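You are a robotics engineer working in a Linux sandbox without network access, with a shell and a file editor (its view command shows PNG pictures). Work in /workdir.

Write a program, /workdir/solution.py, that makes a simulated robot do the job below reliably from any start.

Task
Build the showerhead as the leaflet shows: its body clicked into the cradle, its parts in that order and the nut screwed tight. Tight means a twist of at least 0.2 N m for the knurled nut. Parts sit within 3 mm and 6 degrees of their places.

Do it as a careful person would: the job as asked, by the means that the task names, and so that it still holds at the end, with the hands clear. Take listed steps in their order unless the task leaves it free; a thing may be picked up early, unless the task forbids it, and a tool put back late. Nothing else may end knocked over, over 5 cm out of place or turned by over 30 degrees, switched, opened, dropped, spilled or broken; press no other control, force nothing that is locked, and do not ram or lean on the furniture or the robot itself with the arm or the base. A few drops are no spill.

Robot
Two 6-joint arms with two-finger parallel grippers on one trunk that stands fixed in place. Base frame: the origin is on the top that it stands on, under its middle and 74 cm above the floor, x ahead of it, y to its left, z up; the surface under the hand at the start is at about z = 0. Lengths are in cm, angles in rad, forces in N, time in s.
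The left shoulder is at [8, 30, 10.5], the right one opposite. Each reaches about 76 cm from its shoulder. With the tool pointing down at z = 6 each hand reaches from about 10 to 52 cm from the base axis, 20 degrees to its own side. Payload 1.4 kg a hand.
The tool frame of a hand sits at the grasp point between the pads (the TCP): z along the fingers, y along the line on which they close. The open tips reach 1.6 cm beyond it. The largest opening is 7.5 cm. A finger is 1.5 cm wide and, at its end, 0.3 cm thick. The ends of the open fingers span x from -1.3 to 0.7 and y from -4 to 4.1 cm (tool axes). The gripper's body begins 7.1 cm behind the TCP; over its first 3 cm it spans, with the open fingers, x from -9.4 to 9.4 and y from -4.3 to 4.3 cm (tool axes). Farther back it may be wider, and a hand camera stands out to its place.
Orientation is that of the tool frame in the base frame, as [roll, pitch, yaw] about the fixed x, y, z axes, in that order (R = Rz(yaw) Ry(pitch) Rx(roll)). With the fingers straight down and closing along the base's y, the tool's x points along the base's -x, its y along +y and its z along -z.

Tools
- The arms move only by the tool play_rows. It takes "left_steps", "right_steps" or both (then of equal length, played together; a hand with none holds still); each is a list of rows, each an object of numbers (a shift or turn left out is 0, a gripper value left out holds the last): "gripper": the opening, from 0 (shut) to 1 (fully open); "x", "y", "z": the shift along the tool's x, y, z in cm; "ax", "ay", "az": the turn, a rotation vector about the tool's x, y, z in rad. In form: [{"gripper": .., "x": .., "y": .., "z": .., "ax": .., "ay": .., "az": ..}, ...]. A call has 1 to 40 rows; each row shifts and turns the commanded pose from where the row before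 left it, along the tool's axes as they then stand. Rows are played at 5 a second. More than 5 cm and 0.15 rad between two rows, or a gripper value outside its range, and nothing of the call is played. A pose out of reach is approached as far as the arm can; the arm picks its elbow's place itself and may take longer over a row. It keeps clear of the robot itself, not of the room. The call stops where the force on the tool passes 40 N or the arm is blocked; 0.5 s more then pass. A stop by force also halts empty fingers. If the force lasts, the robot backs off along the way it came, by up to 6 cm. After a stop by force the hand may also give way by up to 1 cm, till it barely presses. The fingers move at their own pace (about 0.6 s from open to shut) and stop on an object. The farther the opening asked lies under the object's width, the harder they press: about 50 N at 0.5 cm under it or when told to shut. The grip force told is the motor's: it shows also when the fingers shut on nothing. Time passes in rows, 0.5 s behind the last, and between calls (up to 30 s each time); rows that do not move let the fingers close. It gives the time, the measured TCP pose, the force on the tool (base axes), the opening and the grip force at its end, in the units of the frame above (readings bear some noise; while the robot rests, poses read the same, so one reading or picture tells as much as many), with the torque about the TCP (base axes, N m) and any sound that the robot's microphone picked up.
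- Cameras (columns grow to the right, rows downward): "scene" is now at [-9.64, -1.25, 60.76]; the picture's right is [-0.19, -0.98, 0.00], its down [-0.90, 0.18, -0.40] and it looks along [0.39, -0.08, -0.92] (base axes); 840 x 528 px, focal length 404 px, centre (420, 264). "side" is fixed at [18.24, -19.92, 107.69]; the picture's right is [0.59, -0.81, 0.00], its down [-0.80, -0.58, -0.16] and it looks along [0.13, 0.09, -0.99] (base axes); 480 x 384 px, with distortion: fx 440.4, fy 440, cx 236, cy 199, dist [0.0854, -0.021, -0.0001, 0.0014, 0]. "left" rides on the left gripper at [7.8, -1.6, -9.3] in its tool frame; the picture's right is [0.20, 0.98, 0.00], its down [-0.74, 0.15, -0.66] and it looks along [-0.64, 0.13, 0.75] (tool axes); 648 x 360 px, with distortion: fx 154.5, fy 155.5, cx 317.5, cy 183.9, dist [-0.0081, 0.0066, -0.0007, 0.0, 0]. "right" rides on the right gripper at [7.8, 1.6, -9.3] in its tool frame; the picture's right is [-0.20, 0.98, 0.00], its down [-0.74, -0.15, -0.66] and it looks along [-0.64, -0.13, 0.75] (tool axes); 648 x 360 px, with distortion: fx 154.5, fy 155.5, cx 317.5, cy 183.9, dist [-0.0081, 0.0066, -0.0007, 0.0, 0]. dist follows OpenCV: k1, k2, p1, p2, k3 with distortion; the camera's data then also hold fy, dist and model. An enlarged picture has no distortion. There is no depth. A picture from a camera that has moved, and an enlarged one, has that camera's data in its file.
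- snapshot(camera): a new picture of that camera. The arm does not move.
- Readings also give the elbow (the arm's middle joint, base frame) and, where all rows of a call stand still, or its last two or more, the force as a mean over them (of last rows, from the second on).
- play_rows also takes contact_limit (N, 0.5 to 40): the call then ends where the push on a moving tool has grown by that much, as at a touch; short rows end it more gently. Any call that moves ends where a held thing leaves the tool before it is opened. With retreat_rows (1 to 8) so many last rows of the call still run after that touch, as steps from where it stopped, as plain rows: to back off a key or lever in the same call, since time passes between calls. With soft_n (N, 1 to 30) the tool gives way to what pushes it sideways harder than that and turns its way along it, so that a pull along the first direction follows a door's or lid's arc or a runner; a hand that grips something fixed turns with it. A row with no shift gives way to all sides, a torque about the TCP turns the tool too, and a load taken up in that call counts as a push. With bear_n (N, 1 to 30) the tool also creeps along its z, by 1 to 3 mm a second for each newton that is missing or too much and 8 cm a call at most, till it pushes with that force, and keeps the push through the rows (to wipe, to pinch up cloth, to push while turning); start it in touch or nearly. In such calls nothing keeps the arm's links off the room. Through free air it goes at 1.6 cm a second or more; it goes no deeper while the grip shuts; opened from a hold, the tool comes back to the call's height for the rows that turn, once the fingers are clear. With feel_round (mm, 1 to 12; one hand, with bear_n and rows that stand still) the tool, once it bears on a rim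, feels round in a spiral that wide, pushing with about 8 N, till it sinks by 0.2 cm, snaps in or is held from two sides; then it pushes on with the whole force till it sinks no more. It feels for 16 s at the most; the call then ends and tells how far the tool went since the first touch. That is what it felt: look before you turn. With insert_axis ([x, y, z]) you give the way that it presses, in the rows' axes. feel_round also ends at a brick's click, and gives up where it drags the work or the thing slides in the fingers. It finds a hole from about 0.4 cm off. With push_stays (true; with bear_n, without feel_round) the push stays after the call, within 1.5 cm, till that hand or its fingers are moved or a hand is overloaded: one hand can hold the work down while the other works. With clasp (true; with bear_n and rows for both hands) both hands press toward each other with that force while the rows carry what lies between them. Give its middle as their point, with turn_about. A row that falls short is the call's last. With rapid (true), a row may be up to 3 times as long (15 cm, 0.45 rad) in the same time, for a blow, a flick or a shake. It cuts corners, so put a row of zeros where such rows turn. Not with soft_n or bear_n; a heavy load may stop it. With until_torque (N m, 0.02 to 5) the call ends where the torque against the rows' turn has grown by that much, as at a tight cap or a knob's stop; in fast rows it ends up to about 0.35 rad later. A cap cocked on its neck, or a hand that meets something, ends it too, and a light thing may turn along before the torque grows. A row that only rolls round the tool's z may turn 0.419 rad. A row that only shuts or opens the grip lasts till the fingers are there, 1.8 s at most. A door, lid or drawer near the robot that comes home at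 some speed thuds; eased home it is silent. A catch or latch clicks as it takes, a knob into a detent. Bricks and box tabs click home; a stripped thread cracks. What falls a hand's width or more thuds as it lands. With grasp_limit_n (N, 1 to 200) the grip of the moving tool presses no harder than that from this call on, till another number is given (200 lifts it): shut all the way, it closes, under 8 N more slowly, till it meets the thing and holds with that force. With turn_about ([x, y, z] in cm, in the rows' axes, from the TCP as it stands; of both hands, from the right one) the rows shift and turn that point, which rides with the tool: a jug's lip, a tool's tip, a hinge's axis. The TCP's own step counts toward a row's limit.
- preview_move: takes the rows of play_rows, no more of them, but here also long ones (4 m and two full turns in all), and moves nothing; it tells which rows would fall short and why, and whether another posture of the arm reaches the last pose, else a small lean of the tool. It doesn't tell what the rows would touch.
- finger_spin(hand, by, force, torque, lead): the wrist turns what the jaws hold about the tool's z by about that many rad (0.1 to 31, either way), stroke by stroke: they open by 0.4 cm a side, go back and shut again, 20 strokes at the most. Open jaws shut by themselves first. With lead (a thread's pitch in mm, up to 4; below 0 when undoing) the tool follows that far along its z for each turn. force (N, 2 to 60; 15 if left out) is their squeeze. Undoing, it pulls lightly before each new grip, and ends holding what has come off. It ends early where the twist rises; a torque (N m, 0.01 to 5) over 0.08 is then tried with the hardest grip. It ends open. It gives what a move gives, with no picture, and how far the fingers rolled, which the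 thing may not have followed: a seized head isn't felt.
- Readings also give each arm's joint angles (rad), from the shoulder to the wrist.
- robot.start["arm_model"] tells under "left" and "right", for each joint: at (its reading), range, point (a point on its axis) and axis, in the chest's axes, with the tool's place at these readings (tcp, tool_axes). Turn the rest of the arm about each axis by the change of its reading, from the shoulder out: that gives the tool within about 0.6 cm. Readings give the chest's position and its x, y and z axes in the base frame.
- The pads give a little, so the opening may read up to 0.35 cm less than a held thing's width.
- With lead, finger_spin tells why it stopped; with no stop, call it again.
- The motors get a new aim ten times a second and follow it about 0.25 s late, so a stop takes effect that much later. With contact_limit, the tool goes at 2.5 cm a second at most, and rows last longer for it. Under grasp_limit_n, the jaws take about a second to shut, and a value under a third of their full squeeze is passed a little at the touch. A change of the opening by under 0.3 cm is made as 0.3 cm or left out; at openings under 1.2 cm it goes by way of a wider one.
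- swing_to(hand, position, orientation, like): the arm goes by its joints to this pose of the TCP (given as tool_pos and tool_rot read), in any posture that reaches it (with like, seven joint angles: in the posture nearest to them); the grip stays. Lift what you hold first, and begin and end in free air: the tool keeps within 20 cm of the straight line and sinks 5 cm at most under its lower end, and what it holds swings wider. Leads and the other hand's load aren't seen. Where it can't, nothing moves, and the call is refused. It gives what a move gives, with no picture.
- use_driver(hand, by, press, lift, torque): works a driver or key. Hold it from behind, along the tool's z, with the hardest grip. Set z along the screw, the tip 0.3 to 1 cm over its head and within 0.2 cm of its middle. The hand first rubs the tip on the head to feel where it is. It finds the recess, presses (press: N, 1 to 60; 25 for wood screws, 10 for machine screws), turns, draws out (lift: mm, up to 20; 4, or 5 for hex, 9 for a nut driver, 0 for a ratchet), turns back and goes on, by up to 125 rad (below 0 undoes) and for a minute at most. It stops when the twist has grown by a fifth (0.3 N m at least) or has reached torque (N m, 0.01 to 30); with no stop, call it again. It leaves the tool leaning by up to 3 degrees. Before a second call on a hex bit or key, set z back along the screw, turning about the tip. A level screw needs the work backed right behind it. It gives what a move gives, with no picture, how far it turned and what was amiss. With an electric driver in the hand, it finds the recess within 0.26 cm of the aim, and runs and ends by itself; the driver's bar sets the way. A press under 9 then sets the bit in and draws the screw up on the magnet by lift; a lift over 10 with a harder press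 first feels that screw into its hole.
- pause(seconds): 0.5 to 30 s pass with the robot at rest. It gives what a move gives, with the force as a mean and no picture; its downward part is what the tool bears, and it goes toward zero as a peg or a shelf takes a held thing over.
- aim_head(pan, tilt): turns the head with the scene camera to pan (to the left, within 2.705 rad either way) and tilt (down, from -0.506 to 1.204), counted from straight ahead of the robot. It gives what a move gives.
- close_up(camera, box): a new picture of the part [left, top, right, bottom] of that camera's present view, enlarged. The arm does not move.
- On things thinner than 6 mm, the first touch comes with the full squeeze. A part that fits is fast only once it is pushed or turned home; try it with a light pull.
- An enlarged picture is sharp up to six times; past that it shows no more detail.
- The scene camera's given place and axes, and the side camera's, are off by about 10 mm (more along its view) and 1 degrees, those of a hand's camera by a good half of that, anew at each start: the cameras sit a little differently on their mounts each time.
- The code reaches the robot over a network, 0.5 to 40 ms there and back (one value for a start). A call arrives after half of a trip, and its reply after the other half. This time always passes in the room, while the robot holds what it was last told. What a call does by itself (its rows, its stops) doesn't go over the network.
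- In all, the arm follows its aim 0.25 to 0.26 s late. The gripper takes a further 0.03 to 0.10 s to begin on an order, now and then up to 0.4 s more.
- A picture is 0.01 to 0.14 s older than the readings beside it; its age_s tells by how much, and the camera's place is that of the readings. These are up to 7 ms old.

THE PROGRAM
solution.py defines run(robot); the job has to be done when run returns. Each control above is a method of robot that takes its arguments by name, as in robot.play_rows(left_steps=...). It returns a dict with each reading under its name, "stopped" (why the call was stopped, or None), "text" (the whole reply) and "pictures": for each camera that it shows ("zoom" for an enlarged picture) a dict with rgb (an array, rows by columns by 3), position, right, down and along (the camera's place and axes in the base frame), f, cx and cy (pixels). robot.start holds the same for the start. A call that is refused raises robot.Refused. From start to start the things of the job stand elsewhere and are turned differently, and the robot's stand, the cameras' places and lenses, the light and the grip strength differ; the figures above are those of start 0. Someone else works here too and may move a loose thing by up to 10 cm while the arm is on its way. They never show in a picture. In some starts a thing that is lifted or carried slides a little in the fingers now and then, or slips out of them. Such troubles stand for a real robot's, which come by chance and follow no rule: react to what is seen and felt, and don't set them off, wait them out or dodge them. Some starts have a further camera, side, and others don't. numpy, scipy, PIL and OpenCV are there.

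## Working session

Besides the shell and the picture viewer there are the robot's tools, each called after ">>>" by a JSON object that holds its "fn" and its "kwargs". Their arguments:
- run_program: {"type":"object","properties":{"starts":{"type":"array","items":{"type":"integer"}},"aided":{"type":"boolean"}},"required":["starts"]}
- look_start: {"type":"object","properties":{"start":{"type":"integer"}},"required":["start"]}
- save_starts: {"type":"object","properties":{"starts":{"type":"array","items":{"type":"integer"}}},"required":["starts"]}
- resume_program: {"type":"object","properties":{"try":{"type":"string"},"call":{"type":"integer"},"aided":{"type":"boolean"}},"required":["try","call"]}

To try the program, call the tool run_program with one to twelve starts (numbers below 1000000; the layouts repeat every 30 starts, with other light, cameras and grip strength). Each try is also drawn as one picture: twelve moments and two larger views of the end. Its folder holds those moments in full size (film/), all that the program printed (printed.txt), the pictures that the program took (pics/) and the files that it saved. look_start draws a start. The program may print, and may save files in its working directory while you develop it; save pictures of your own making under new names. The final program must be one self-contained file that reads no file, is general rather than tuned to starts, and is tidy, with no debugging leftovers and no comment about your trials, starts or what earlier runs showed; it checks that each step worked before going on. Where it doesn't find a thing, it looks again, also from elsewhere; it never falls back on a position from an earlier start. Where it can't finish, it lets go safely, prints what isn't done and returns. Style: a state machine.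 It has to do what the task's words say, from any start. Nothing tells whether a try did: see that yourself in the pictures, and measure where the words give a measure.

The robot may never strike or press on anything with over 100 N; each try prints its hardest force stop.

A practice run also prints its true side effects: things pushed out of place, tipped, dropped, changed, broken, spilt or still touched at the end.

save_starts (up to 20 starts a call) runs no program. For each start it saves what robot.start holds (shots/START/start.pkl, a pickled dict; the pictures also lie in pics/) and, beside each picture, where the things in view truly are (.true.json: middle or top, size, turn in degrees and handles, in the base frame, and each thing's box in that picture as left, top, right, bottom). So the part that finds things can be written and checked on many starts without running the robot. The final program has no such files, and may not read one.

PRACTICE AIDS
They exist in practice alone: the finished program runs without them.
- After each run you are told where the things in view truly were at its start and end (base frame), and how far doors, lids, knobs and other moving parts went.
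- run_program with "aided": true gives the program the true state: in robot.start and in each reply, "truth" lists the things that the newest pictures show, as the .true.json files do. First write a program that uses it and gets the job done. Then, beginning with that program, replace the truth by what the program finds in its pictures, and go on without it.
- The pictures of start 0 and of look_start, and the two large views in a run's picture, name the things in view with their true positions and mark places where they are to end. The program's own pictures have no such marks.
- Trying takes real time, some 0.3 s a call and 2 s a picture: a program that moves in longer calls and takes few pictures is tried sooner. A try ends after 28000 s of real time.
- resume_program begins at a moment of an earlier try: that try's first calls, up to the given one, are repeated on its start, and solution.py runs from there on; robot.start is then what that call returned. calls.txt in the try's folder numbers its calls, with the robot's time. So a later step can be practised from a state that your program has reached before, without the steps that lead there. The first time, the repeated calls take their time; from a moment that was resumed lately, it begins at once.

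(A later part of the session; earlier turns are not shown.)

```bash
cd /workdir; cat src/50_room.py src/60_arm.py
```

```text
# ------------------------------------------------- obstacles and clearance

@dataclass
class Solid:
    """A convex obstacle, bounded by planes."""
    normals: np.ndarray
    offsets: np.ndarray

    def distance(self, points):
        return (self.normals @ points.T - self.offsets[:, None]).max(0)


@dataclass
class Balls:
    """An obstacle made of spheres (x, y, z, radius)."""
    balls: np.ndarray

    def distance(self, points):
        return (cdist(self.balls[:, :3], points) - self.balls[:, 3:]).min(0)


@dataclass
class Tube:
    """An upright, hollow wall."""
    frame: np.ndarray
    inner: float
    outer: float
    top: float

    def distance(self, points):
        x, y, z = apply(inv(self.frame), points).T
        radius = np.hypot(x, y)
        return np.max([self.inner - radius, radius - self.outer, z - self.top], 0)


def solid(T, normals, points):
    """The tightest solid with these face normals round points, all given in frame T."""
    normals = unit(np.asarray(normals, float)) @ T[:3, :3].T
    return Solid(normals, (apply(T, points) @ normals.T).max(0))


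def block(T, lo, hi):
    return solid(T, np.r_[np.eye(3), -np.eye(3)[:2]], corners(lo, hi))


def placed(T, balls):
    """Spheres given in frame(s) T, in the outer frame."""
    centres = apply(T, balls[:, :3])
    return np.concatenate([centres, np.broadcast_to(balls[:, 3:], centres.shape[:-1] + (1,))], -1)


def balls_of(part):
    """Groups of spheres that fill a part."""
    if part is BODY:
        start, end, height, radius = part.HANDLE
        cup = np.r_[ring(part.radius - 1.2, 1.2), ring(part.radius - 1.2, part.RIM - 1.0)]
        return [np.c_[cup, [1.2] * len(cup)],
                np.linspace((start, 0, height, radius), (end - 1, 0, height, radius), 10)]
    radius = min(part.height, 1.0) / 2
    return [np.c_[ring(part.radius - radius, radius), [radius] * 12]]


def solids_of(thing, T):
    if thing is LEAFLET:
        prism = [(x, y, z) for x in (-thing.HALF, thing.HALF)
                 for y, z in ((thing.FRONT, 0), thing.TOP, (thing.BACK, 0))]
        facing = np.cross((1, 0, 0), thing.face(0, 1) - thing.face(0, 0))
        return [solid(T, [facing, (1, 0, 0), (-1, 0, 0), (0, 1, 0), UP], prism)]
    if thing is CRADLE:
        pegs = [(x, y, z, 0.65) for x, y in corners([-thing.PEG] * 2, [thing.PEG] * 2)
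                for z in (1.8, 2.6, thing.PEG_TOP - 0.6)]
        return [block(T, thing.LO, thing.HI), block(T, (-8.6, -1.3, 0), (21.7, 1.3, 0.8)),
                block(T, (14.3, -3, 0), (17.4, 3, thing.PEG_TOP)), Balls(placed(T, np.array(pegs)))]
    if thing is BODY:
        return [Tube(T, 4.42, thing.radius, thing.RIM), Tube(T, 4.15, thing.radius, 4.5),
                Tube(T, -9.0, 0.49, thing.TIP), Balls(placed(T, balls_of(thing)[1]))]
    return [Tube(T, -9.0, thing.radius, thing.height)]


def finger_balls():
    """Spheres along one tapering finger whose pad lies in the plane y = 0."""
    balls = []
    for depth in (0.1, 0.6, 1.2, 1.8, 2.4, 3.0, 3.6, 4.4, 5.6):
        radius = np.interp(depth, (0, 2, 3, 4, 6), (0.2, 0.56, 0.85, 1.25, 2.2)) / 2
        balls += [(x, radius, 1.6 - depth, radius)
                  for x in np.linspace(0.7 - radius, radius - 0.3 - depth, 2 + int(depth / 1.5))]
    return np.array(balls)


FINGER = finger_balls()
GRIPPER = np.array([(x, y, -6.8, 2.2) for x in (-1.2, -4.6, -8.0) for y in (-3.8, 0, 3.8)]
                   + [(-4.4, 0, z, 3.5) for z in (-10.5, -14.5, -18.5)])
HAND_CAMERA = np.array([(8.7, -1.8, -10.5, 1.9), (4.0, -1.0, -11.0, 1.2)])
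MAST = np.r_[np.linspace((2.5, 0, 0, 2.9), (-14.8, 0, 50, 2.9), 20), [(-13, 0, 59, 9)]]
BASE_PLATE = (-3.8, -10, 0), (3.8, 10, 1.0)
MAST_FOOT = np.linspace((-0.45, 0, 0, 5.4), (-0.45, 0, 5.2, 5.4), 3)


def hand_balls(side, opening):
    """Groups of spheres that cover the hand, in the tool frame."""
    finger = FINGER + (0, opening / 2, 0, 0)
    return [finger, finger * (1, -1, 1, 1), GRIPPER, HAND_CAMERA * (1, side, 1, 1)]


def link_balls(shoulder, elbow, end, wrist):
    """Groups of spheres that cover the upper arm and the forearm."""
    upper = [(shoulder + share * (elbow - shoulder), 4.1) for share in np.linspace(0.1, 0.85, 6)]
    fore = [(elbow + share * (end - elbow), radius)
            for share, radius in zip(np.linspace(0, 1, 5), (5.5, 5.5, 4.5, 4.0, 4.0))] + [((end + wrist) / 2, 3.8)]
    return [np.stack([np.insert(centre, 3, radius, -1) for centre, radius in link], -2) for link in (upper, fore)]


class Room:
    """Where things stand, and ways for an arm between them."""

    MARGIN = 2.0
    LEVERS = np.array([40, 35, 28, 22, 22, 10.0])  # cm of travel to the radian, joint by joint

    def __init__(self, arms):
        self.arms = arms
        self.places = {}
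        self.walls = []
        self.bench = np.zeros((0, 3))
        self.clutter = BODY.TIP  # how tall a loose thing can be, wherever it has been put

    def on_bench(self, points):
        """Whether points lie over a part of the bench that has been seen."""
        return cdist(points.reshape(-1, 3)[:, :2], self.bench[:, :2]).min(1).reshape(points.shape[:-1]) < 3

    def obstacles(self, arm, ignore=(), parked=False):
        """All solids but this arm's own; with parked, the other arm is taken to be out of the way."""
        solids = list(self.walls)
        for thing, T in self.places.items():
            if thing not in ignore:
                solids += solids_of(thing, T)
        for each in self.arms:
            solids.append(block(shift(*each.origin[:2]), *BASE_PLATE))
            if each is not arm:
                balls = each.base_ball if parked else np.concatenate([each.base_ball] + each.balls())
                solids.append(Balls(balls[balls[:, 3] > 0.5]))
        return solids

    def clearance(self, arm, angles, opening, solids, load=(), clutter=0.0):
        """The least gap between the arm at each row of angles and all else. Gaps to the
        robot itself count fourfold. The gap to the bench counts less where clutter is to be
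        passed over; else the fingers may come down to it."""
        upper, fore = link_balls(*arm.chain(angles)[:4])
        hand = placed(arm.true_pose(angles), np.concatenate(hand_balls(arm.side, opening) + list(load)))
        balls = np.concatenate([hand, fore, upper[:, 2:]], 1)

        def gap(solids, balls):
            points = balls[..., :3].reshape(-1, 3)
            distances = np.min([each.distance(points) for each in solids], 0)
            return (distances.reshape(balls.shape[:2]) - balls[..., 3]).min(1)

        heights = (balls[..., 2] - balls[..., 3])[:, 0 if clutter else 2 * len(FINGER):]
        bench = heights.min(1) * self.MARGIN / (self.MARGIN + clutter)
        folded = norm(hand[:, ::2, None, :3] - upper[:, None, :, :3]) - hand[:, ::2, None, 3] - upper[:, None, :, 3]
        own = np.min([gap([Balls(arm.base_ball)], hand), gap([Balls(np.r_[MAST, MAST_FOOT])], balls),
                      folded.min((1, 2))], 0)
        return np.min([gap(solids, balls), bench, 4 * own], 0)

    def route(self, arm, goal, opening, load=(), ignore=()):
        """Joint angles of the corners of a clear way to goal. A load is kept level and low."""
        ends, solids = np.array([arm.angles, goal]), self.obstacles(arm, ignore)
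        end_gaps = self.clearance(arm, ends, opening, solids, load, self.clutter)

        def clear(angles):
            away = cdist(angles * self.LEVERS, ends * self.LEVERS)
            needed = np.minimum((0.8 * end_gaps - 0.15 + 0.1 * away).min(1), self.MARGIN)
            gaps = self.clearance(arm, angles, opening, solids, load, self.clutter)
            return (gaps >= needed) & (arm.room(angles) > min(0.03, arm.room(ends).min() - 0.01))

        def passable(a, b):
            return clear(np.linspace(a, b, 2 + int(norm((b - a) * self.LEVERS) / 1.5))).all()

        if passable(*ends):
            return [goal]
        random = np.random.default_rng(0)
        above = np.concatenate([arm.true_inverse(shift(z=z) @ arm.true_pose(ends)) for z in (1.5, 3, 5, 8, 12)])
        for wide in (0.6, 1.0, 1.8):
            scatter = wide * np.array((0.5, 0.4, 0.4, 0.03, 0.02, 0.6) if load else (0.6, 0.5, 0.5, 0.5, 0.3, 0.8))
            noise = random.normal(size=(600, 6)) * scatter * random.random((600, 1))
            noise[:, 3] -= noise[:, 1] + noise[:, 2]
            nodes = np.r_[above, ends[0] + np.clip(random.uniform(-0.2, 1.2, (600, 1)), 0, 1) * (goal - ends[0]) + noise]
            nodes = nodes[arm.room(nodes) > 0.03]
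            nodes = np.r_[ends, nodes[clear(nodes)][:130]]
            toll = np.exp(arm.forward(nodes)[:, 2, 3] / 12) if load else np.ones(len(nodes))
            way = shortest_way((cdist(nodes * self.LEVERS, nodes * self.LEVERS) + 3) * (toll + toll[:, None]),
                               lambda i, j: passable(nodes[i], nodes[j]))
            if way:
                return list(nodes[way[1:]])
        raise Setback(f"the {arm.hand} arm finds no clear way")


def shortest_way(costs, passable, tries=500):
    """The cheapest chain of nodes from 0 to 1; links are tested only when they are wanted."""
    tested = set()
    for _ in range(tries):
        _, onward = dijkstra(costs, indices=1, return_predecessors=True)
        if onward[0] < 0:
            break
        way = [0]
        while way[-1] != 1:
            way.append(onward[way[-1]])
        for i, j in zip(way, way[1:]):
            if (i, j) not in tested and not passable(i, j):
                costs[i, j] = costs[j, i] = 0
                break
            tested.add((i, j))
        else:
            return way
    return None


# ------------------------------------------------------------- arm control

class Rig:
    """The robot, its two arms' state and what it has heard."""

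    def __init__(self, robot):
        self.robot = robot
        self.arms = [Arm(self, hand) for hand in ("left", "right")]
        self.sounds = []

    def call(self, name, **arguments):
        try:
            reply = getattr(self.robot, name)(**arguments)
        except self.robot.Refused as refusal:
            raise Setback(f"{name} was refused: {refusal}") from refusal
        self.sounds += [line for line in reply["text"].split("\n") if line.startswith("heard")]
        if "left_tool_pos" in reply:
            for arm in self.arms:
                arm.read(reply)
        return reply


class Arm(Kinematics):
    """Moves one soft arm by aiming its joints past their friction."""

    STIFFNESS = np.array([80, 80, 80, 10, 10, 10.0])  # N m to the radian
    FULL_OPENING = 7.5

    def __init__(self, rig, hand):
        super().__init__(hand, rig.robot.start)
        self.rig = rig
        self.base_ball = np.array([[*self.origin[:2], 3.0, 9.2]])
        self.command = self.read_pose(rig.robot.start)
        self.angles, self.slack = self.inverse(self.command), np.zeros(6)
        self.read(rig.robot.start)

    def read(self, reply):
        self.reply = reply
        self.opening = reply[self.hand + "_gripper_width"]
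        self.observe(self.read_pose(reply))

    def observe(self, nominal):
        angles = self.inverse(nominal)
        if np.isfinite(angles).all():
            self.slack = np.clip(self.slack - (angles - self.angles) / 0.003, -1, 1)
            self.angles = angles

    @property
    def pose(self):
        return self.true_pose(self.angles, self.slack)

    @property
    def aim(self):
        return self.inverse(self.command)

    @property
    def twist(self):
        """The torque about the vertical with which the nut or the like resists."""
        return self.reply[self.hand + "_wrist_torque"][2]

    def balls(self):
        """Groups of spheres that cover the arm as it stands."""
        return link_balls(*self.chain(self.angles)[:4]) + [
            placed(self.pose, group) for group in hand_balls(self.side, self.opening)]

    def friction(self, angles):
        """How far each joint's aim can be off before it moves."""
        _, elbow, end, *_ = self.chain(angles)
        overhang = norm((end + elbow / 2 - 1.5 * self.origin)[:2])
        return np.array([6, 3 + 0.4 * overhang, 18, 15.5, 16, 12.5]) * 1e-3

    def sync(self):
        """Makes the commanded pose the measured one."""
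        reply, self.command = self.reply, self.read_pose(self.reply)
        self.rig.call("swing_to", hand=self.hand, position=reply[self.hand + "_tool_pos"],
                      orientation=reply[self.hand + "_tool_rot"], like=reply[self.hand + "_joint angles"])

    def play(self, aims, hold=2, **options):
        """Aims the joints at each row of angles in turn."""
        rows, command = [], self.command
        for aim in aims:
            if not self.room(aim) > -0.04:
                raise Setback(f"a pose is out of the {self.hand} arm's reach")
            step = unnudge(inv(command) @ self.forward(aim))
            count = 1 + int(max(norm(step[:3]) / 4.5, norm(step[3:]) / 0.135))
            for angles in np.linspace(self.inverse(command), aim, count + 1)[1:]:
                step = unnudge(inv(command) @ self.forward(angles))
                step = np.r_[step[:3].round(2), step[3:].round(4)]  # as fine as the robot takes them
                command = command @ nudge(step)
                rows.append((dict(zip(("x", "y", "z", "ax", "ay", "az"), step.tolist())), command))
        rows += [({}, command)] * hold
        for first in range(0, len(rows), 40):
            steps, commands = zip(*rows[first:first + 40])
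            reply = self.rig.call("play_rows", **{self.hand + "_steps": list(steps)}, **options)
            self.command = commands[-1]
            if reply["stopped"] or "as far as the arm can" in reply["text"]:
                self.sync()
                raise Setback(reply["stopped"] or f"the {self.hand} arm fell short")

    def follow(self, path, **options):
        steps = np.diff(np.r_[[self.angles], path], axis=0)
        ways = np.clip(steps / (0.03 * abs(steps).max(1, keepdims=True) + 1e-9), -1, 1)
        self.play([angles + 0.9 * way * self.friction(angles) for angles, way in zip(path, ways)], **options)

    def travel(self, corners):
        """Goes from corner to corner, straight in the joints."""
        for goal in corners:
            distance = norm(self.forward(goal)[:3, 3] - self.forward(self.angles)[:3, 3])
            count = 1 + int(max(abs(goal - self.angles).max() / 0.1, distance / 3))
            self.follow(np.linspace(self.angles, goal, count + 1)[1:], hold=1)

    def line(self, T, step=0.8, turn_step=0.08, **options):
        """Takes the tool straight to a pose."""
        start = self.pose
        way, turn = T[:3, 3] - start[:3, 3], rotvec(start[:3, :3].T @ T[:3, :3])
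        count = 1 + int(max(norm(way) / step, norm(turn) / turn_step))
        self.follow(self.true_inverse(np.array([pose(start[:3, :3] @ rot(share * turn), start[:3, 3] + share * way)
                                                for share in np.linspace(0, 1, count + 1)[1:]])), **options)

    def offset(self, T):
        """The tool's shift and turn from a pose, and how the joints change them."""
        def error(angles):
            now = self.true_pose(angles, self.slack)
            return np.r_[now[:3, 3] - T[:3, 3], rotvec(now[:3, :3] @ T[:3, :3].T)]
        return jacobian(error, self.angles)

    def settle(self, T, tolerance=0.06, tries=9):
        """Nudges the joints until the tool rests on a pose."""
        extra = np.zeros((2, 6))  # what each joint has fallen short by, in either direction
        for _ in range(tries):
            error, J = self.offset(T)
            turned = norm(error[3:]) > 0.015
            if norm(error[:3]) < tolerance and not turned:
                break
            wanted = -np.linalg.solve(J, error) * turned
            wanted[3:] *= abs(wanted[3:]) > 0.003
            wanted[:3] = -np.linalg.solve(J[:3, :3], error[:3] + J[:3, 3:] @ wanted[3:])
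            wanted[:3] *= abs(wanted[:3]) * norm(J[:3, :3].T) > 0.45 * tolerance
            before, friction, way = self.angles, self.friction(self.angles), np.sign(wanted)
            which = (way > 0).astype(int), np.arange(6)
            idle = np.clip(self.aim - before, -friction / 2, friction / 2)
            self.play([before + np.where(way, wanted + way * (0.8 * friction + extra[which]), idle)])
            moved = (self.angles - before) * way
            short = abs(wanted) - moved
            extra[which] += np.where((moved < 0.0004) & (way != 0), np.maximum(short, 0.1 * friction), short)

    def bear(self, T, force):
        """Pushes straight down with about this force, at the place and turn of pose T."""
        T = shift(z=self.pose[2, 3] - T[2, 3]) @ T
        angles = self.true_inverse(T)
        give = -force / 100 * self.offset(T)[1][2] / self.STIFFNESS
        self.play([angles + give + 0.9 * np.clip(give / 0.003, -1, 1) * self.friction(angles)], hold=3)

    def relax(self):
        """Takes off whatever push or twist the arm is giving."""
        self.play([self.angles], hold=2)

    def grip(self, opening, force=200):
        """Opens or shuts the fingers and waits till they stand."""
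        rows = [{"gripper": float(np.clip(opening / self.FULL_OPENING, 0, 1))}, {}]
        self.rig.call("play_rows", **{self.hand + "_steps": rows}, grasp_limit_n=force)
        for _ in range(6):
            before = self.opening
            if abs(before - opening) < 0.1:
                break
            self.rig.call("pause", seconds=0.5)
            if abs(self.opening - before) < 0.08:
                break
```

```bash
cd /workdir; cat src/75_holds.py src/80_job.py
```

```text
# -------------------------------------------------------- ways to take hold

TILTS = (0.0, 0.15, -0.15, 0.3, -0.3, 0.45, -0.45, 0.6, 0.75)  # about the line on which the fingers close
TURNS = np.arange(32) * PI / 16
PAD = np.array([0.15, 0.0, 1.05])  # where the pads bear, in the tool frame
SPINDLE_TIP = BODY.seat + BODY.TIP
PRESS_OPENING = 1.3


def grip_of(part, tilt, turn=0.0):
    """The tool's pose in the frame of a part that it holds."""
    height = part.pad + 0.55 * (np.cos(tilt) + abs(np.sin(tilt)) - 1)
    return pose(rz(turn) @ ry(-tilt) @ DOWN, height * UP) @ pose(p=-PAD)


def fingertips(tilt):
    """The tool's pose when the ends of its fingers press on the origin."""
    return pose(ry(-tilt) @ DOWN) @ shift(-0.2 - 0.45 * np.sign(tilt), 0, -1.6)


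def open_for(part):
    return min(part.width + 2.0, Arm.FULL_OPENING)


def lift_of(part):
    """How far over its place on the bench a part is approached and left."""
    return 5.5 if part is BODY else 4.0


def stations_at_work(part):
    """Poses that a part passes on its way in, in the frame of its place over the cradle."""
    if part is BODY:
        return [shift(z=z) for z in (5.5, 3.0, BODY.seat)]
    if part is NUT:
        return [flat(0, 0, turn, z) for turn in (0, -1.2) for z in (SPINDLE_TIP + 1.8, SPINDLE_TIP - 0.3)]
    return [shift(z=z) for z in (SPINDLE_TIP + 1.8, 7.0, max(part.seat + 0.15, 5.0))]


@dataclass
class Hold:
    """An arm, its grip on a part, and the part's frame at the place where it is taken or put."""
    cost: float
    arm: Arm
    grip: np.ndarray
    place: np.ndarray

    def tool(self, z=0.0):
        return shift(z=z) @ self.place @ self.grip


class Holds:
    """Weighs the arms, tilts and turns with which a part can be handled."""

    def __init__(self, room):
        self.room = room
        self.arms = []
        self.banned = []  # (arm, tool pose) where the arm turned out to fall short

    def costs(self, arm, tools, opening, ignore=()):
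        """What it costs to pass through each set of tool poses (last axis); inf if it cannot be done."""
        angles = arm.true_inverse(tools)
        spare = arm.room(angles).min(-1)
        gaps, possible = np.full(spare.shape, -1.0), spare > 0.07
        for other, T in self.banned:
            if other is arm:
                possible &= ~((norm(tools[..., :3, 3] - T[:3, 3]) < 1.5)
                              & (abs(tools[..., :3, :3] - T[:3, :3]).max((-1, -2)) < 0.35)).any(-1)
        if possible.any():
            gaps[possible] = self.room.clearance(
                arm, angles[possible].reshape(-1, 6), opening, self.room.obstacles(arm, ignore, parked=True)
            ).reshape(-1, tools.shape[-3]).min(1)
        wrist = np.nan_to_num(angles[..., 0, 4:]) ** 2 @ (1.0, 0.15)
        tilt = np.arccos(np.clip(-tools[..., 0, 2, 2], -1, 1))
        costs = 0.15 / np.clip(spare, 0.07, 0.5) + 0.6 / np.clip(gaps + 0.2, 0.2, 2) + wrist + 3 * tilt ** 2
        return np.where(gaps > 0.08, costs, np.inf)

    def table(self, arm, part, grips, place, stations, opening):
        """For each grip its cost at a place, and the part's frame there; round parts may have any turn."""
        frames = place @ pose(rz(np.zeros(1) if part is BODY else TURNS))
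        tools = frames[:, None] @ np.array(stations) @ np.array(grips)[:, None, None]
        costs = self.costs(arm, tools, opening, [part])
        return costs.min(1), frames[costs.argmin(1)]

    def on_bench(self, arm, part, grips, place):
        return self.table(arm, part, grips, place, [shift(z=z) for z in (0, 1.5, lift_of(part))], open_for(part))

    def at_work(self, arm, part, grips):
        return self.table(arm, part, grips, self.room.places[CRADLE], stations_at_work(part), part.width + 0.5)

    def grips(self, part):
        """All grips on a part and what speaks against each: a handle droops least along the
        line on which the fingers close, and is hidden under the hand."""
        if part is BODY:
            grips = np.array([grip_of(part, tilt, turn) for tilt in TILTS for turn in TURNS])
            return grips, grips[:, 0, 0] ** 2 * np.where(grips[:, 0, 0] > 0, 0.6, 1.5)
        return np.array([grip_of(part, tilt) for tilt in TILTS]), 0.0

    def direct(self, part, place):
        """The best hold that serves both at the part's place and at the cradle."""
        (grips, drawbacks), holds = self.grips(part), []
        for arm in self.arms:
            costs, frames = self.on_bench(arm, part, grips, place)
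            costs = costs + drawbacks + self.at_work(arm, part, grips)[0]
            holds.append(Hold(costs.min(), arm, grips[costs.argmin()], frames[costs.argmin()]))
        return min(holds, key=lambda hold: hold.cost)

    def free_spots(self, part):
        """Poses on the bench round the cradle where a part can be put down for a moment."""
        cradle = self.room.places[CRADLE]
        solids = self.room.obstacles(None, [part], parked=True) + [Balls(MAST_FOOT)]
        spots = np.array([flat(*apply(cradle, (x, y, 0))[:2], heading(cradle) + turn)
                          for x, y in patch(-22, 35, -19, 19, 4.75)
                          for turn in (TURNS[::4] if part is BODY else [0])])
        balls = placed(spots, np.concatenate(balls_of(part)))
        gaps = np.min([each.distance(balls[..., :3].reshape(-1, 3)) for each in solids], 0)
        gaps = (gaps.reshape(balls.shape[:2]) - balls[..., 3]).min(1)
        return spots[(gaps > 3.0) & self.room.on_bench(balls[..., :3]).all(1)]

    def via(self, part, place, takers):
        """The best first hold and spot from which the part can then go in directly.
        takers are (arm, grips, their costs, the part's frames) where it is now."""
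        best = Hold(np.inf, None, None, None), None
        spots = self.free_spots(part)
        detours = (norm(spots[:, :3, 3] - place[:3, 3]) + norm(spots[:, :3, 3] - self.room.places[CRADLE][:3, 3])) / 40
        tried = 0
        for index in detours.argsort():
            options = [(costs + self.on_bench(arm, part, grips, spots[index])[0], arm, grips, frames)
                       for arm, grips, costs, frames in takers if len(grips)]
            for costs, arm, grips, frames in options:
                if costs.min() + detours[index] < best[0].cost:
                    tried += 1
                    cost = costs.min() + detours[index] + self.direct(part, spots[index]).cost
                    if cost < best[0].cost:
                        best = Hold(cost, arm, grips[costs.argmin()], frames[costs.argmin()]), spots[index]
            if tried > 25 and best[1] is not None:
                break
        return best

    def choose(self, part, place):
        """The hold to take a part with, and the spot to put it on first, if any."""
        direct = self.direct(part, place)
        if direct.cost < 9:
            return direct, None
        (grips, drawbacks), takers = self.grips(part), []
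        for arm in self.arms:
            costs, frames = self.on_bench(arm, part, grips, place)
            good = np.isfinite(costs)
            takers.append((arm, grips[good], (costs + drawbacks)[good], frames[good]))
        hold, spot = self.via(part, place, takers)
        return (hold, spot) if hold.cost - 6 < direct.cost else (direct, None)

    def presser(self, part, present):
        """The best way to put the fingertips on a part on the spindle; rather with the present arm."""
        grips, top, holds = np.array([fingertips(tilt) for tilt in TILTS]), part.seat + part.height, []
        for arm in self.arms:
            costs, frames = self.table(arm, part, grips, self.room.places[CRADLE],
                                       [shift(z=z) for z in (SPINDLE_TIP + 1.8, 6.5, top)], PRESS_OPENING)
            holds.append(Hold(costs.min() + 2 * (arm is not present), arm, grips[costs.argmin()], frames[costs.argmin()]))
        return min(holds, key=lambda hold: hold.cost)

    def screwer(self):
        """The best hold for the nut, framed at the start of a stroke, and the stroke's length."""
        frames, best = self.room.places[CRADLE] @ pose(rz(TURNS)), (Hold(np.inf, None, None, None), 0)
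        stations = np.array([shift(z=z) for z in (NUT.seat, SPINDLE_TIP + 1.0)])
        for arm, tilt in itertools.product(self.arms, TILTS):
            grip = grip_of(NUT, tilt)
            costs = self.costs(arm, frames[:, None] @ stations @ grip, open_for(NUT), [NUT])
            for steps in range(3, 16):
                worst = np.max([np.roll(costs, back) for back in range(steps + 1)], 0) + 40 / steps + 8 * abs(tilt)
                if worst.min() < best[0].cost:
                    best = Hold(worst.min(), arm, grip, frames[worst.argmin()]), TURNS[steps]
        return best


# ----------------------------------------------------------------- the job

class State(Enum):
    SURVEY = auto()  # find the cradle, the leaflet's stand and the wall
    CALIBRATE = auto()  # learn each arm's errors from views of the cradle
    LOCATE = auto()  # find the next part
    CHOOSE = auto()  # choose an arm and a grip for it
    PICK = auto()
    SET_DOWN = auto()  # put it on the bench, to take it anew
    SEAT = auto()  # click the body into the cradle
    THREAD = auto()  # put a part on the spindle
    PRESS = auto()  # press it home and feel its height
    SCREW = auto()
    RECOVER = auto()
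    FINISH = auto()
    DONE = auto()


class Job:
    """The state machine. Each state's method does its step, checks it and names the next state."""

    SETBACKS = 8  # allowed for each part
    LOW_CLUTTER = 1.7
    NUT_START, NUT_LEAD, TIGHT = 8.0, 0.0175, 0.44  # cm, cm to the radian, N m with the wrist's friction

    def __init__(self, robot):
        self.rig = Rig(robot)
        self.room = Room(self.rig.arms)
        self.survey, self.holds = Survey(self.rig, self.room), Holds(self.room)
        self.cameras = {}
        self.todo = list(STEPS)
        self.hold = self.spot = None
        self.held = self.threaded = False
        self.turned = 0.0
        self.setbacks = Counter()

    def run(self):
        state = State.SURVEY
        while state is not State.DONE:
            try:
                state = getattr(self, "on_" + state.name.lower())()
            except Setback as setback:
                print(f"{self.part.name}, {state.name.lower()}: {setback}")
                self.setbacks[self.part] += 1
                state = State.RECOVER if self.setbacks[self.part] <= self.SETBACKS else State.FINISH

    @property
    def part(self):
        return self.todo[0] if self.todo else NUT

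    @property
    def arm(self):
        return self.hold.arm

    @property
    def camera(self):
        return self.cameras[self.arm]

    @property
    def cradle(self):
        return self.room.places[CRADLE]

    # Helpers

    def take_up(self, hold, doing):
        """Goes on with this hold; the arm that worked before makes way."""
        if not np.isfinite(hold.cost):
            raise Setback(f"no arm can {doing}")
        if self.hold and self.arm is not hold.arm:
            self.survey.park(self.arm)
        self.hold = hold

    def go(self, tool):
        load = [placed(inv(self.hold.grip), balls) for balls in balls_of(self.part)] if self.held else []
        self.arm.travel(self.room.route(self.arm, self.arm.true_inverse(tool), self.arm.opening, load))

    def part_pose(self):
        """Where the held part is, or the point that the fingers are meant for."""
        return self.arm.pose @ inv(self.hold.grip)

    def height(self):
        return apply(inv(self.hold.place), self.part_pose()[:3, 3])[2]

    def fingers_full(self):
        return -0.6 < self.arm.opening - self.part.width < 0.3

    def regard_grip(self):
        """Measures how the part sits in the fingers; tells whether it could be seen."""
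        part = self.part
        if not self.fingers_full():
            raise Setback("the fingers do not hold it")
        view = self.camera.look_round(self.part_pose(), part.radius + 1.5, part.height)
        pads = self.arm.pose @ pose(p=PAD)
        fit = view.fit(part, self.part_pose(), (0.08, 0.08, 0.05, 0.01, 0.03, 0), 0.3, pads)
        for swing in (0, 0.25, -0.25):
            slid = view.fit(part, pads @ pose(ry(swing)) @ inv(pads) @ self.part_pose(),
                            (0.4, 0.1, 0.3, 0.02, 0.12, 0), 0.7, pads)
            if slid.share > fit.share + 0.12:
                fit = slid
        if fit.share > 0.4:
            self.hold.grip = inv(fit.pose) @ self.arm.pose
        return fit.share > 0.4

    def true_up(self):
        """Shifts the hold's place to where the hand camera has the cradle from here."""
        hidden = [(BODY, self.room.places.get(BODY)), (self.part, self.part_pose() if self.held else None)]
        seen = self.camera.cradle_here(
            self.cradle, [placed(T, balls) for part, T in hidden if T is not None for balls in balls_of(part)])
        self.hold.place = seen @ flat(0, 0, heading(inv(seen) @ self.hold.place))

    def line_up(self, above, height):
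        """Carries the held part over the cradle and centres it at a height."""
        costs, frames = self.holds.at_work(self.arm, self.part, [self.hold.grip])
        if not np.isfinite(costs[0]):
            return False
        self.hold.place = frames[0]
        self.go(self.hold.tool(above))
        self.regard_grip()
        self.true_up()
        self.arm.line(self.hold.tool(height + 0.4), 0.4)
        for tolerance in (0.1, 0.05):
            self.arm.settle(self.hold.tool(height), tolerance)
            self.regard_grip()
            self.true_up()
        self.arm.settle(self.hold.tool(height), 0.06)
        return True

    def let_go(self, gap, rise_to):
        self.arm.relax()
        self.arm.grip(self.part.width + gap)
        self.held = False
        self.arm.line(shift(z=rise_to - self.height()) @ self.arm.pose, 0.6)

    def next_part(self):
        self.todo.pop(0)
        self.threaded = False
        return State.LOCATE if self.todo else State.FINISH

    # States

    def on_survey(self):
        for arm in self.rig.arms:
            arm.sync()
        self.survey.find_cradle()
        self.survey.find_leaflet()
        return State.CALIBRATE

    def on_calibrate(self):
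        for arm in self.rig.arms:
            self.cameras.setdefault(arm, HandCamera(self.rig, arm))
            self.survey.park(arm)
        self.survey.search(self.todo)
        for arm in self.rig.arms:
            self.survey.park(arm)
        for arm, camera in self.cameras.items():
            lookouts = camera.lookouts(self.cradle)
            lookouts = lookouts[self.room.clearance(arm, lookouts, arm.FULL_OPENING, self.room.obstacles(arm),
                                                    clutter=BODY.TIP) > self.room.MARGIN]
            for _ in range(min(14, len(lookouts))):
                if len(camera.sightings) >= 9:
                    break
                best = camera.most_telling(lookouts)
                arm.travel(self.room.route(arm, lookouts[best], arm.opening))
                self.rig.call("pause", seconds=0.5)
                view, fit = camera.sight_cradle(self.cradle, 5.0 if len(camera.sightings) < 3 else 2.0)
                if fit.share > 0.55:
                    camera.learn(view, fit, self.cradle)
                lookouts = np.delete(lookouts, best, 0)
            self.survey.park(arm)
        self.holds.arms = [arm for arm, camera in self.cameras.items() if len(camera.sightings) >= 5]
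        if not self.holds.arms:
            raise Setback("no hand camera sees the cradle well")
        return State.LOCATE

    def on_locate(self):
        self.room.clutter = BODY.TIP if self.part is BODY else self.LOW_CLUTTER
        if not self.survey.locate(self.part):
            raise Setback("it is not in sight")
        return State.CHOOSE

    def on_choose(self):
        hold, self.spot = self.holds.choose(self.part, self.room.places[self.part])
        self.take_up(hold, "take it")
        return State.PICK

    def on_pick(self):
        part, hold, arm = self.part, self.hold, self.arm
        expected = self.room.places[part]
        arm.grip(open_for(part))
        self.go(hold.tool(lift_of(part)))
        sureness, seen = self.survey.examine(self.camera, part, expected)
        if sureness < 0.5:
            if not self.survey.relocate(self.camera, part, expected):
                self.room.places[part] = expected
                raise Setback("the hand camera does not find it")
            self.setbacks[part] += 0.5
            return State.CHOOSE
        if part is BODY:
            sureness, aimed = self.survey.aim_handle(self.camera, seen, 0.5)
            seen = aimed if sureness > 0.75 else seen
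        hold.place = seen if part is BODY else pose(hold.place[:3, :3], seen[:3, 3])
        arm.line(hold.tool(1.5))
        arm.settle(hold.tool(1.2), 0.15)
        sureness, seen = self.survey.examine(self.camera, part, hold.place)
        if sureness > 0.5:
            hold.place = seen
        arm.line(hold.tool(), 0.4)
        arm.settle(hold.tool(), 0.08, 4)
        self.room.places[part] = hold.place
        arm.grip(0, part.squeeze)
        off_centre = apply(inv(arm.pose), hold.place[:3, 3])[1]
        hold.grip = inv(hold.place) @ arm.pose @ shift(y=off_centre)
        self.regard_grip()
        self.held = True
        arm.line(hold.tool(lift_of(part)), 0.6)
        self.regard_grip()
        del self.room.places[part]
        self.room.clutter = self.LOW_CLUTTER
        return State.SET_DOWN if self.spot is not None else State.SEAT if part is BODY else State.THREAD

    def on_set_down(self):
        part, hold = self.part, self.hold
        if self.spot is None:
            takers = [(self.arm, hold.grip[None], np.zeros(1), hold.place[None])]
            self.spot = self.holds.via(part, self.part_pose(), takers)[1]
            if self.spot is None:
                raise Setback("there is no place to put it down")
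        hold.place = self.holds.on_bench(self.arm, part, [hold.grip], self.spot)[1][0]
        self.spot = None
        self.go(hold.tool(lift_of(part)))
        self.arm.line(hold.tool(-0.15), 0.5)
        self.room.places[part] = hold.place
        self.let_go(1.4, lift_of(part))
        return State.LOCATE

    def on_seat(self):
        if not self.line_up(5.5, 4.6):
            return State.SET_DOWN
        heard = len(self.rig.sounds)
        self.arm.line(self.hold.tool(BODY.seat + 0.1), 0.3)
        for force in range(4, 36, 4):
            if len(self.rig.sounds) > heard:
                break
            self.arm.bear(self.hold.tool(), force)
        if len(self.rig.sounds) == heard or self.height() > BODY.seat + 0.3:
            raise Setback("it did not click into the cradle")
        self.let_go(2.0, 6.0)
        self.room.places[BODY] = seated = self.cradle @ shift(z=BODY.seat)
        fit = self.camera.look_round(seated, BODY.radius + 1.5, BODY.height).fit(
            BODY, seated, (0.5, 0.5, 0.5, 0.05, 0.05, 0), 0.6)
        if fit.share < 0.3 or norm(fit.pose[:3, 3] - seated[:3, 3]) > 0.5:
            raise Setback("it does not sit in the cradle")
        return self.next_part()

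    def on_thread(self):
        part, hold, arm = self.part, self.hold, self.arm
        if not self.line_up(SPINDLE_TIP + 1.8, SPINDLE_TIP + 0.3):
            return State.SET_DOWN
        if part is NUT:
            arm.line(hold.tool(self.NUT_START - 0.15), 0.2)
            hold.place = hold.place @ flat(0, 0, -1.2)
            arm.line(hold.tool(self.NUT_START - 0.25))
            self.turned = 1.2
        else:
            arm.line(hold.tool(SPINDLE_TIP - 1.0), 0.25)
            self.regard_grip()
            if self.height() > SPINDLE_TIP - 0.4:
                raise Setback("it did not go onto the spindle")
            heights = np.arange(7.0, part.seat + 0.1, -0.1)
            gaps = self.room.clearance(arm, arm.true_inverse(np.array([hold.tool(z) for z in heights])),
                                       part.width + 0.6, self.room.obstacles(arm))
            arm.line(hold.tool(heights[max(np.cumprod(gaps > 0.12).sum() - 1, 0)]), 0.4)
        self.threaded = True
        self.let_go(0.6 if part.radius > 2 else 1.2, SPINDLE_TIP + 1.5)
        return State.SCREW if part is NUT else State.PRESS

    def reach_over(self, hold, doing, opening, height):
        """Brings an empty hand over the spindle."""
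        self.take_up(hold, doing)
        self.arm.grip(opening)
        self.go(hold.tool(height))
        self.true_up()

    def on_press(self):
        part, top = self.part, self.part.seat + self.part.height
        self.reach_over(self.holds.presser(part, self.arm), "press it", PRESS_OPENING, SPINDLE_TIP + 1.5)
        hold, arm = self.hold, self.arm
        arm.settle(hold.tool(SPINDLE_TIP + 0.5), 0.1)
        for z in np.linspace(SPINDLE_TIP, top, 2 + int(SPINDLE_TIP - top))[1:]:
            arm.line(hold.tool(z), 0.4)
            if self.height() > z + 0.45:
                break
        for force in range(4, int(part.push) + 1, 4):
            arm.bear(hold.tool(), force)
            if self.height() < top + 0.1:
                break
        felt = self.height() - top
        arm.relax()
        arm.line(hold.tool(SPINDLE_TIP + 1.5), 0.6)
        self.threaded = felt > -0.45
        if not self.threaded or felt > 0.3:
            raise Setback(f"its top is {felt:+.1f} cm off its place")
        return self.next_part()

    def on_screw(self):
        hold, stroke = self.holds.screwer()
        self.reach_over(hold, "turn the nut", NUT.width + 1.2, SPINDLE_TIP + 1.0)
        arm, start = self.arm, hold.place
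        while self.turned < 60:
            foot = max(NUT.seat, self.NUT_START - self.NUT_LEAD * self.turned)
            hold.place = start
            arm.line(hold.tool(foot), turn_step=0.13)
            arm.settle(hold.tool(foot), 0.1, 4)
            arm.grip(0, NUT.squeeze)
            self.threaded = self.fingers_full()
            if not self.threaded:
                raise Setback("the nut is not on the spindle")
            angle = twist = 0.0
            while angle < stroke - 0.05 and twist < self.TIGHT:
                step = min(stroke - angle, 1.0 if self.turned < 26 else 0.2 if twist < 0.22 else 0.08)
                angle, self.turned = angle + step, self.turned + step
                hold.place = start @ flat(0, 0, -angle)
                arm.line(hold.tool(foot - 0.05), turn_step=0.12)
                twist = arm.twist
            arm.relax()
            arm.grip(NUT.width + 1.2)
            if twist >= self.TIGHT:
                arm.line(hold.tool(SPINDLE_TIP + 1.5), 0.6)
                return self.next_part()
        raise Setback("the nut does not come tight")

    def on_recover(self):
        """Frees the hand and finds out from where to go on."""
        if LEAFLET not in self.room.places or not len(self.room.bench):
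            return State.SURVEY
        if not self.holds.arms:
            return State.CALIBRATE
        if self.hold:
            arm = self.arm
            arm.relax()
            self.held = self.held and self.fingers_full()
            if not self.held:
                arm.grip(arm.opening + 0.6)
            arm.line(shift(z=max(0.0, 10.0 - arm.pose[2, 3])) @ arm.pose, 0.6)
            if self.held:
                self.room.places.pop(self.part, None)
                return State.SET_DOWN if self.setbacks[self.part] % 2 == 0 else (
                    State.SEAT if self.part is BODY else State.THREAD)
            if self.threaded:
                return State.SCREW if self.part is NUT else State.PRESS
            self.survey.park(arm)
        return State.LOCATE

    def on_finish(self):
        for arm in self.rig.arms:
            try:
                self.survey.park(arm)
            except Setback as setback:
                print(f"the {arm.hand} arm stays where it is: {setback}")
        print("not done: " + ", ".join(part.name for part in self.todo) if self.todo else "the showerhead is built")
        return State.DONE


def run(robot):
    Job(robot).run()
```

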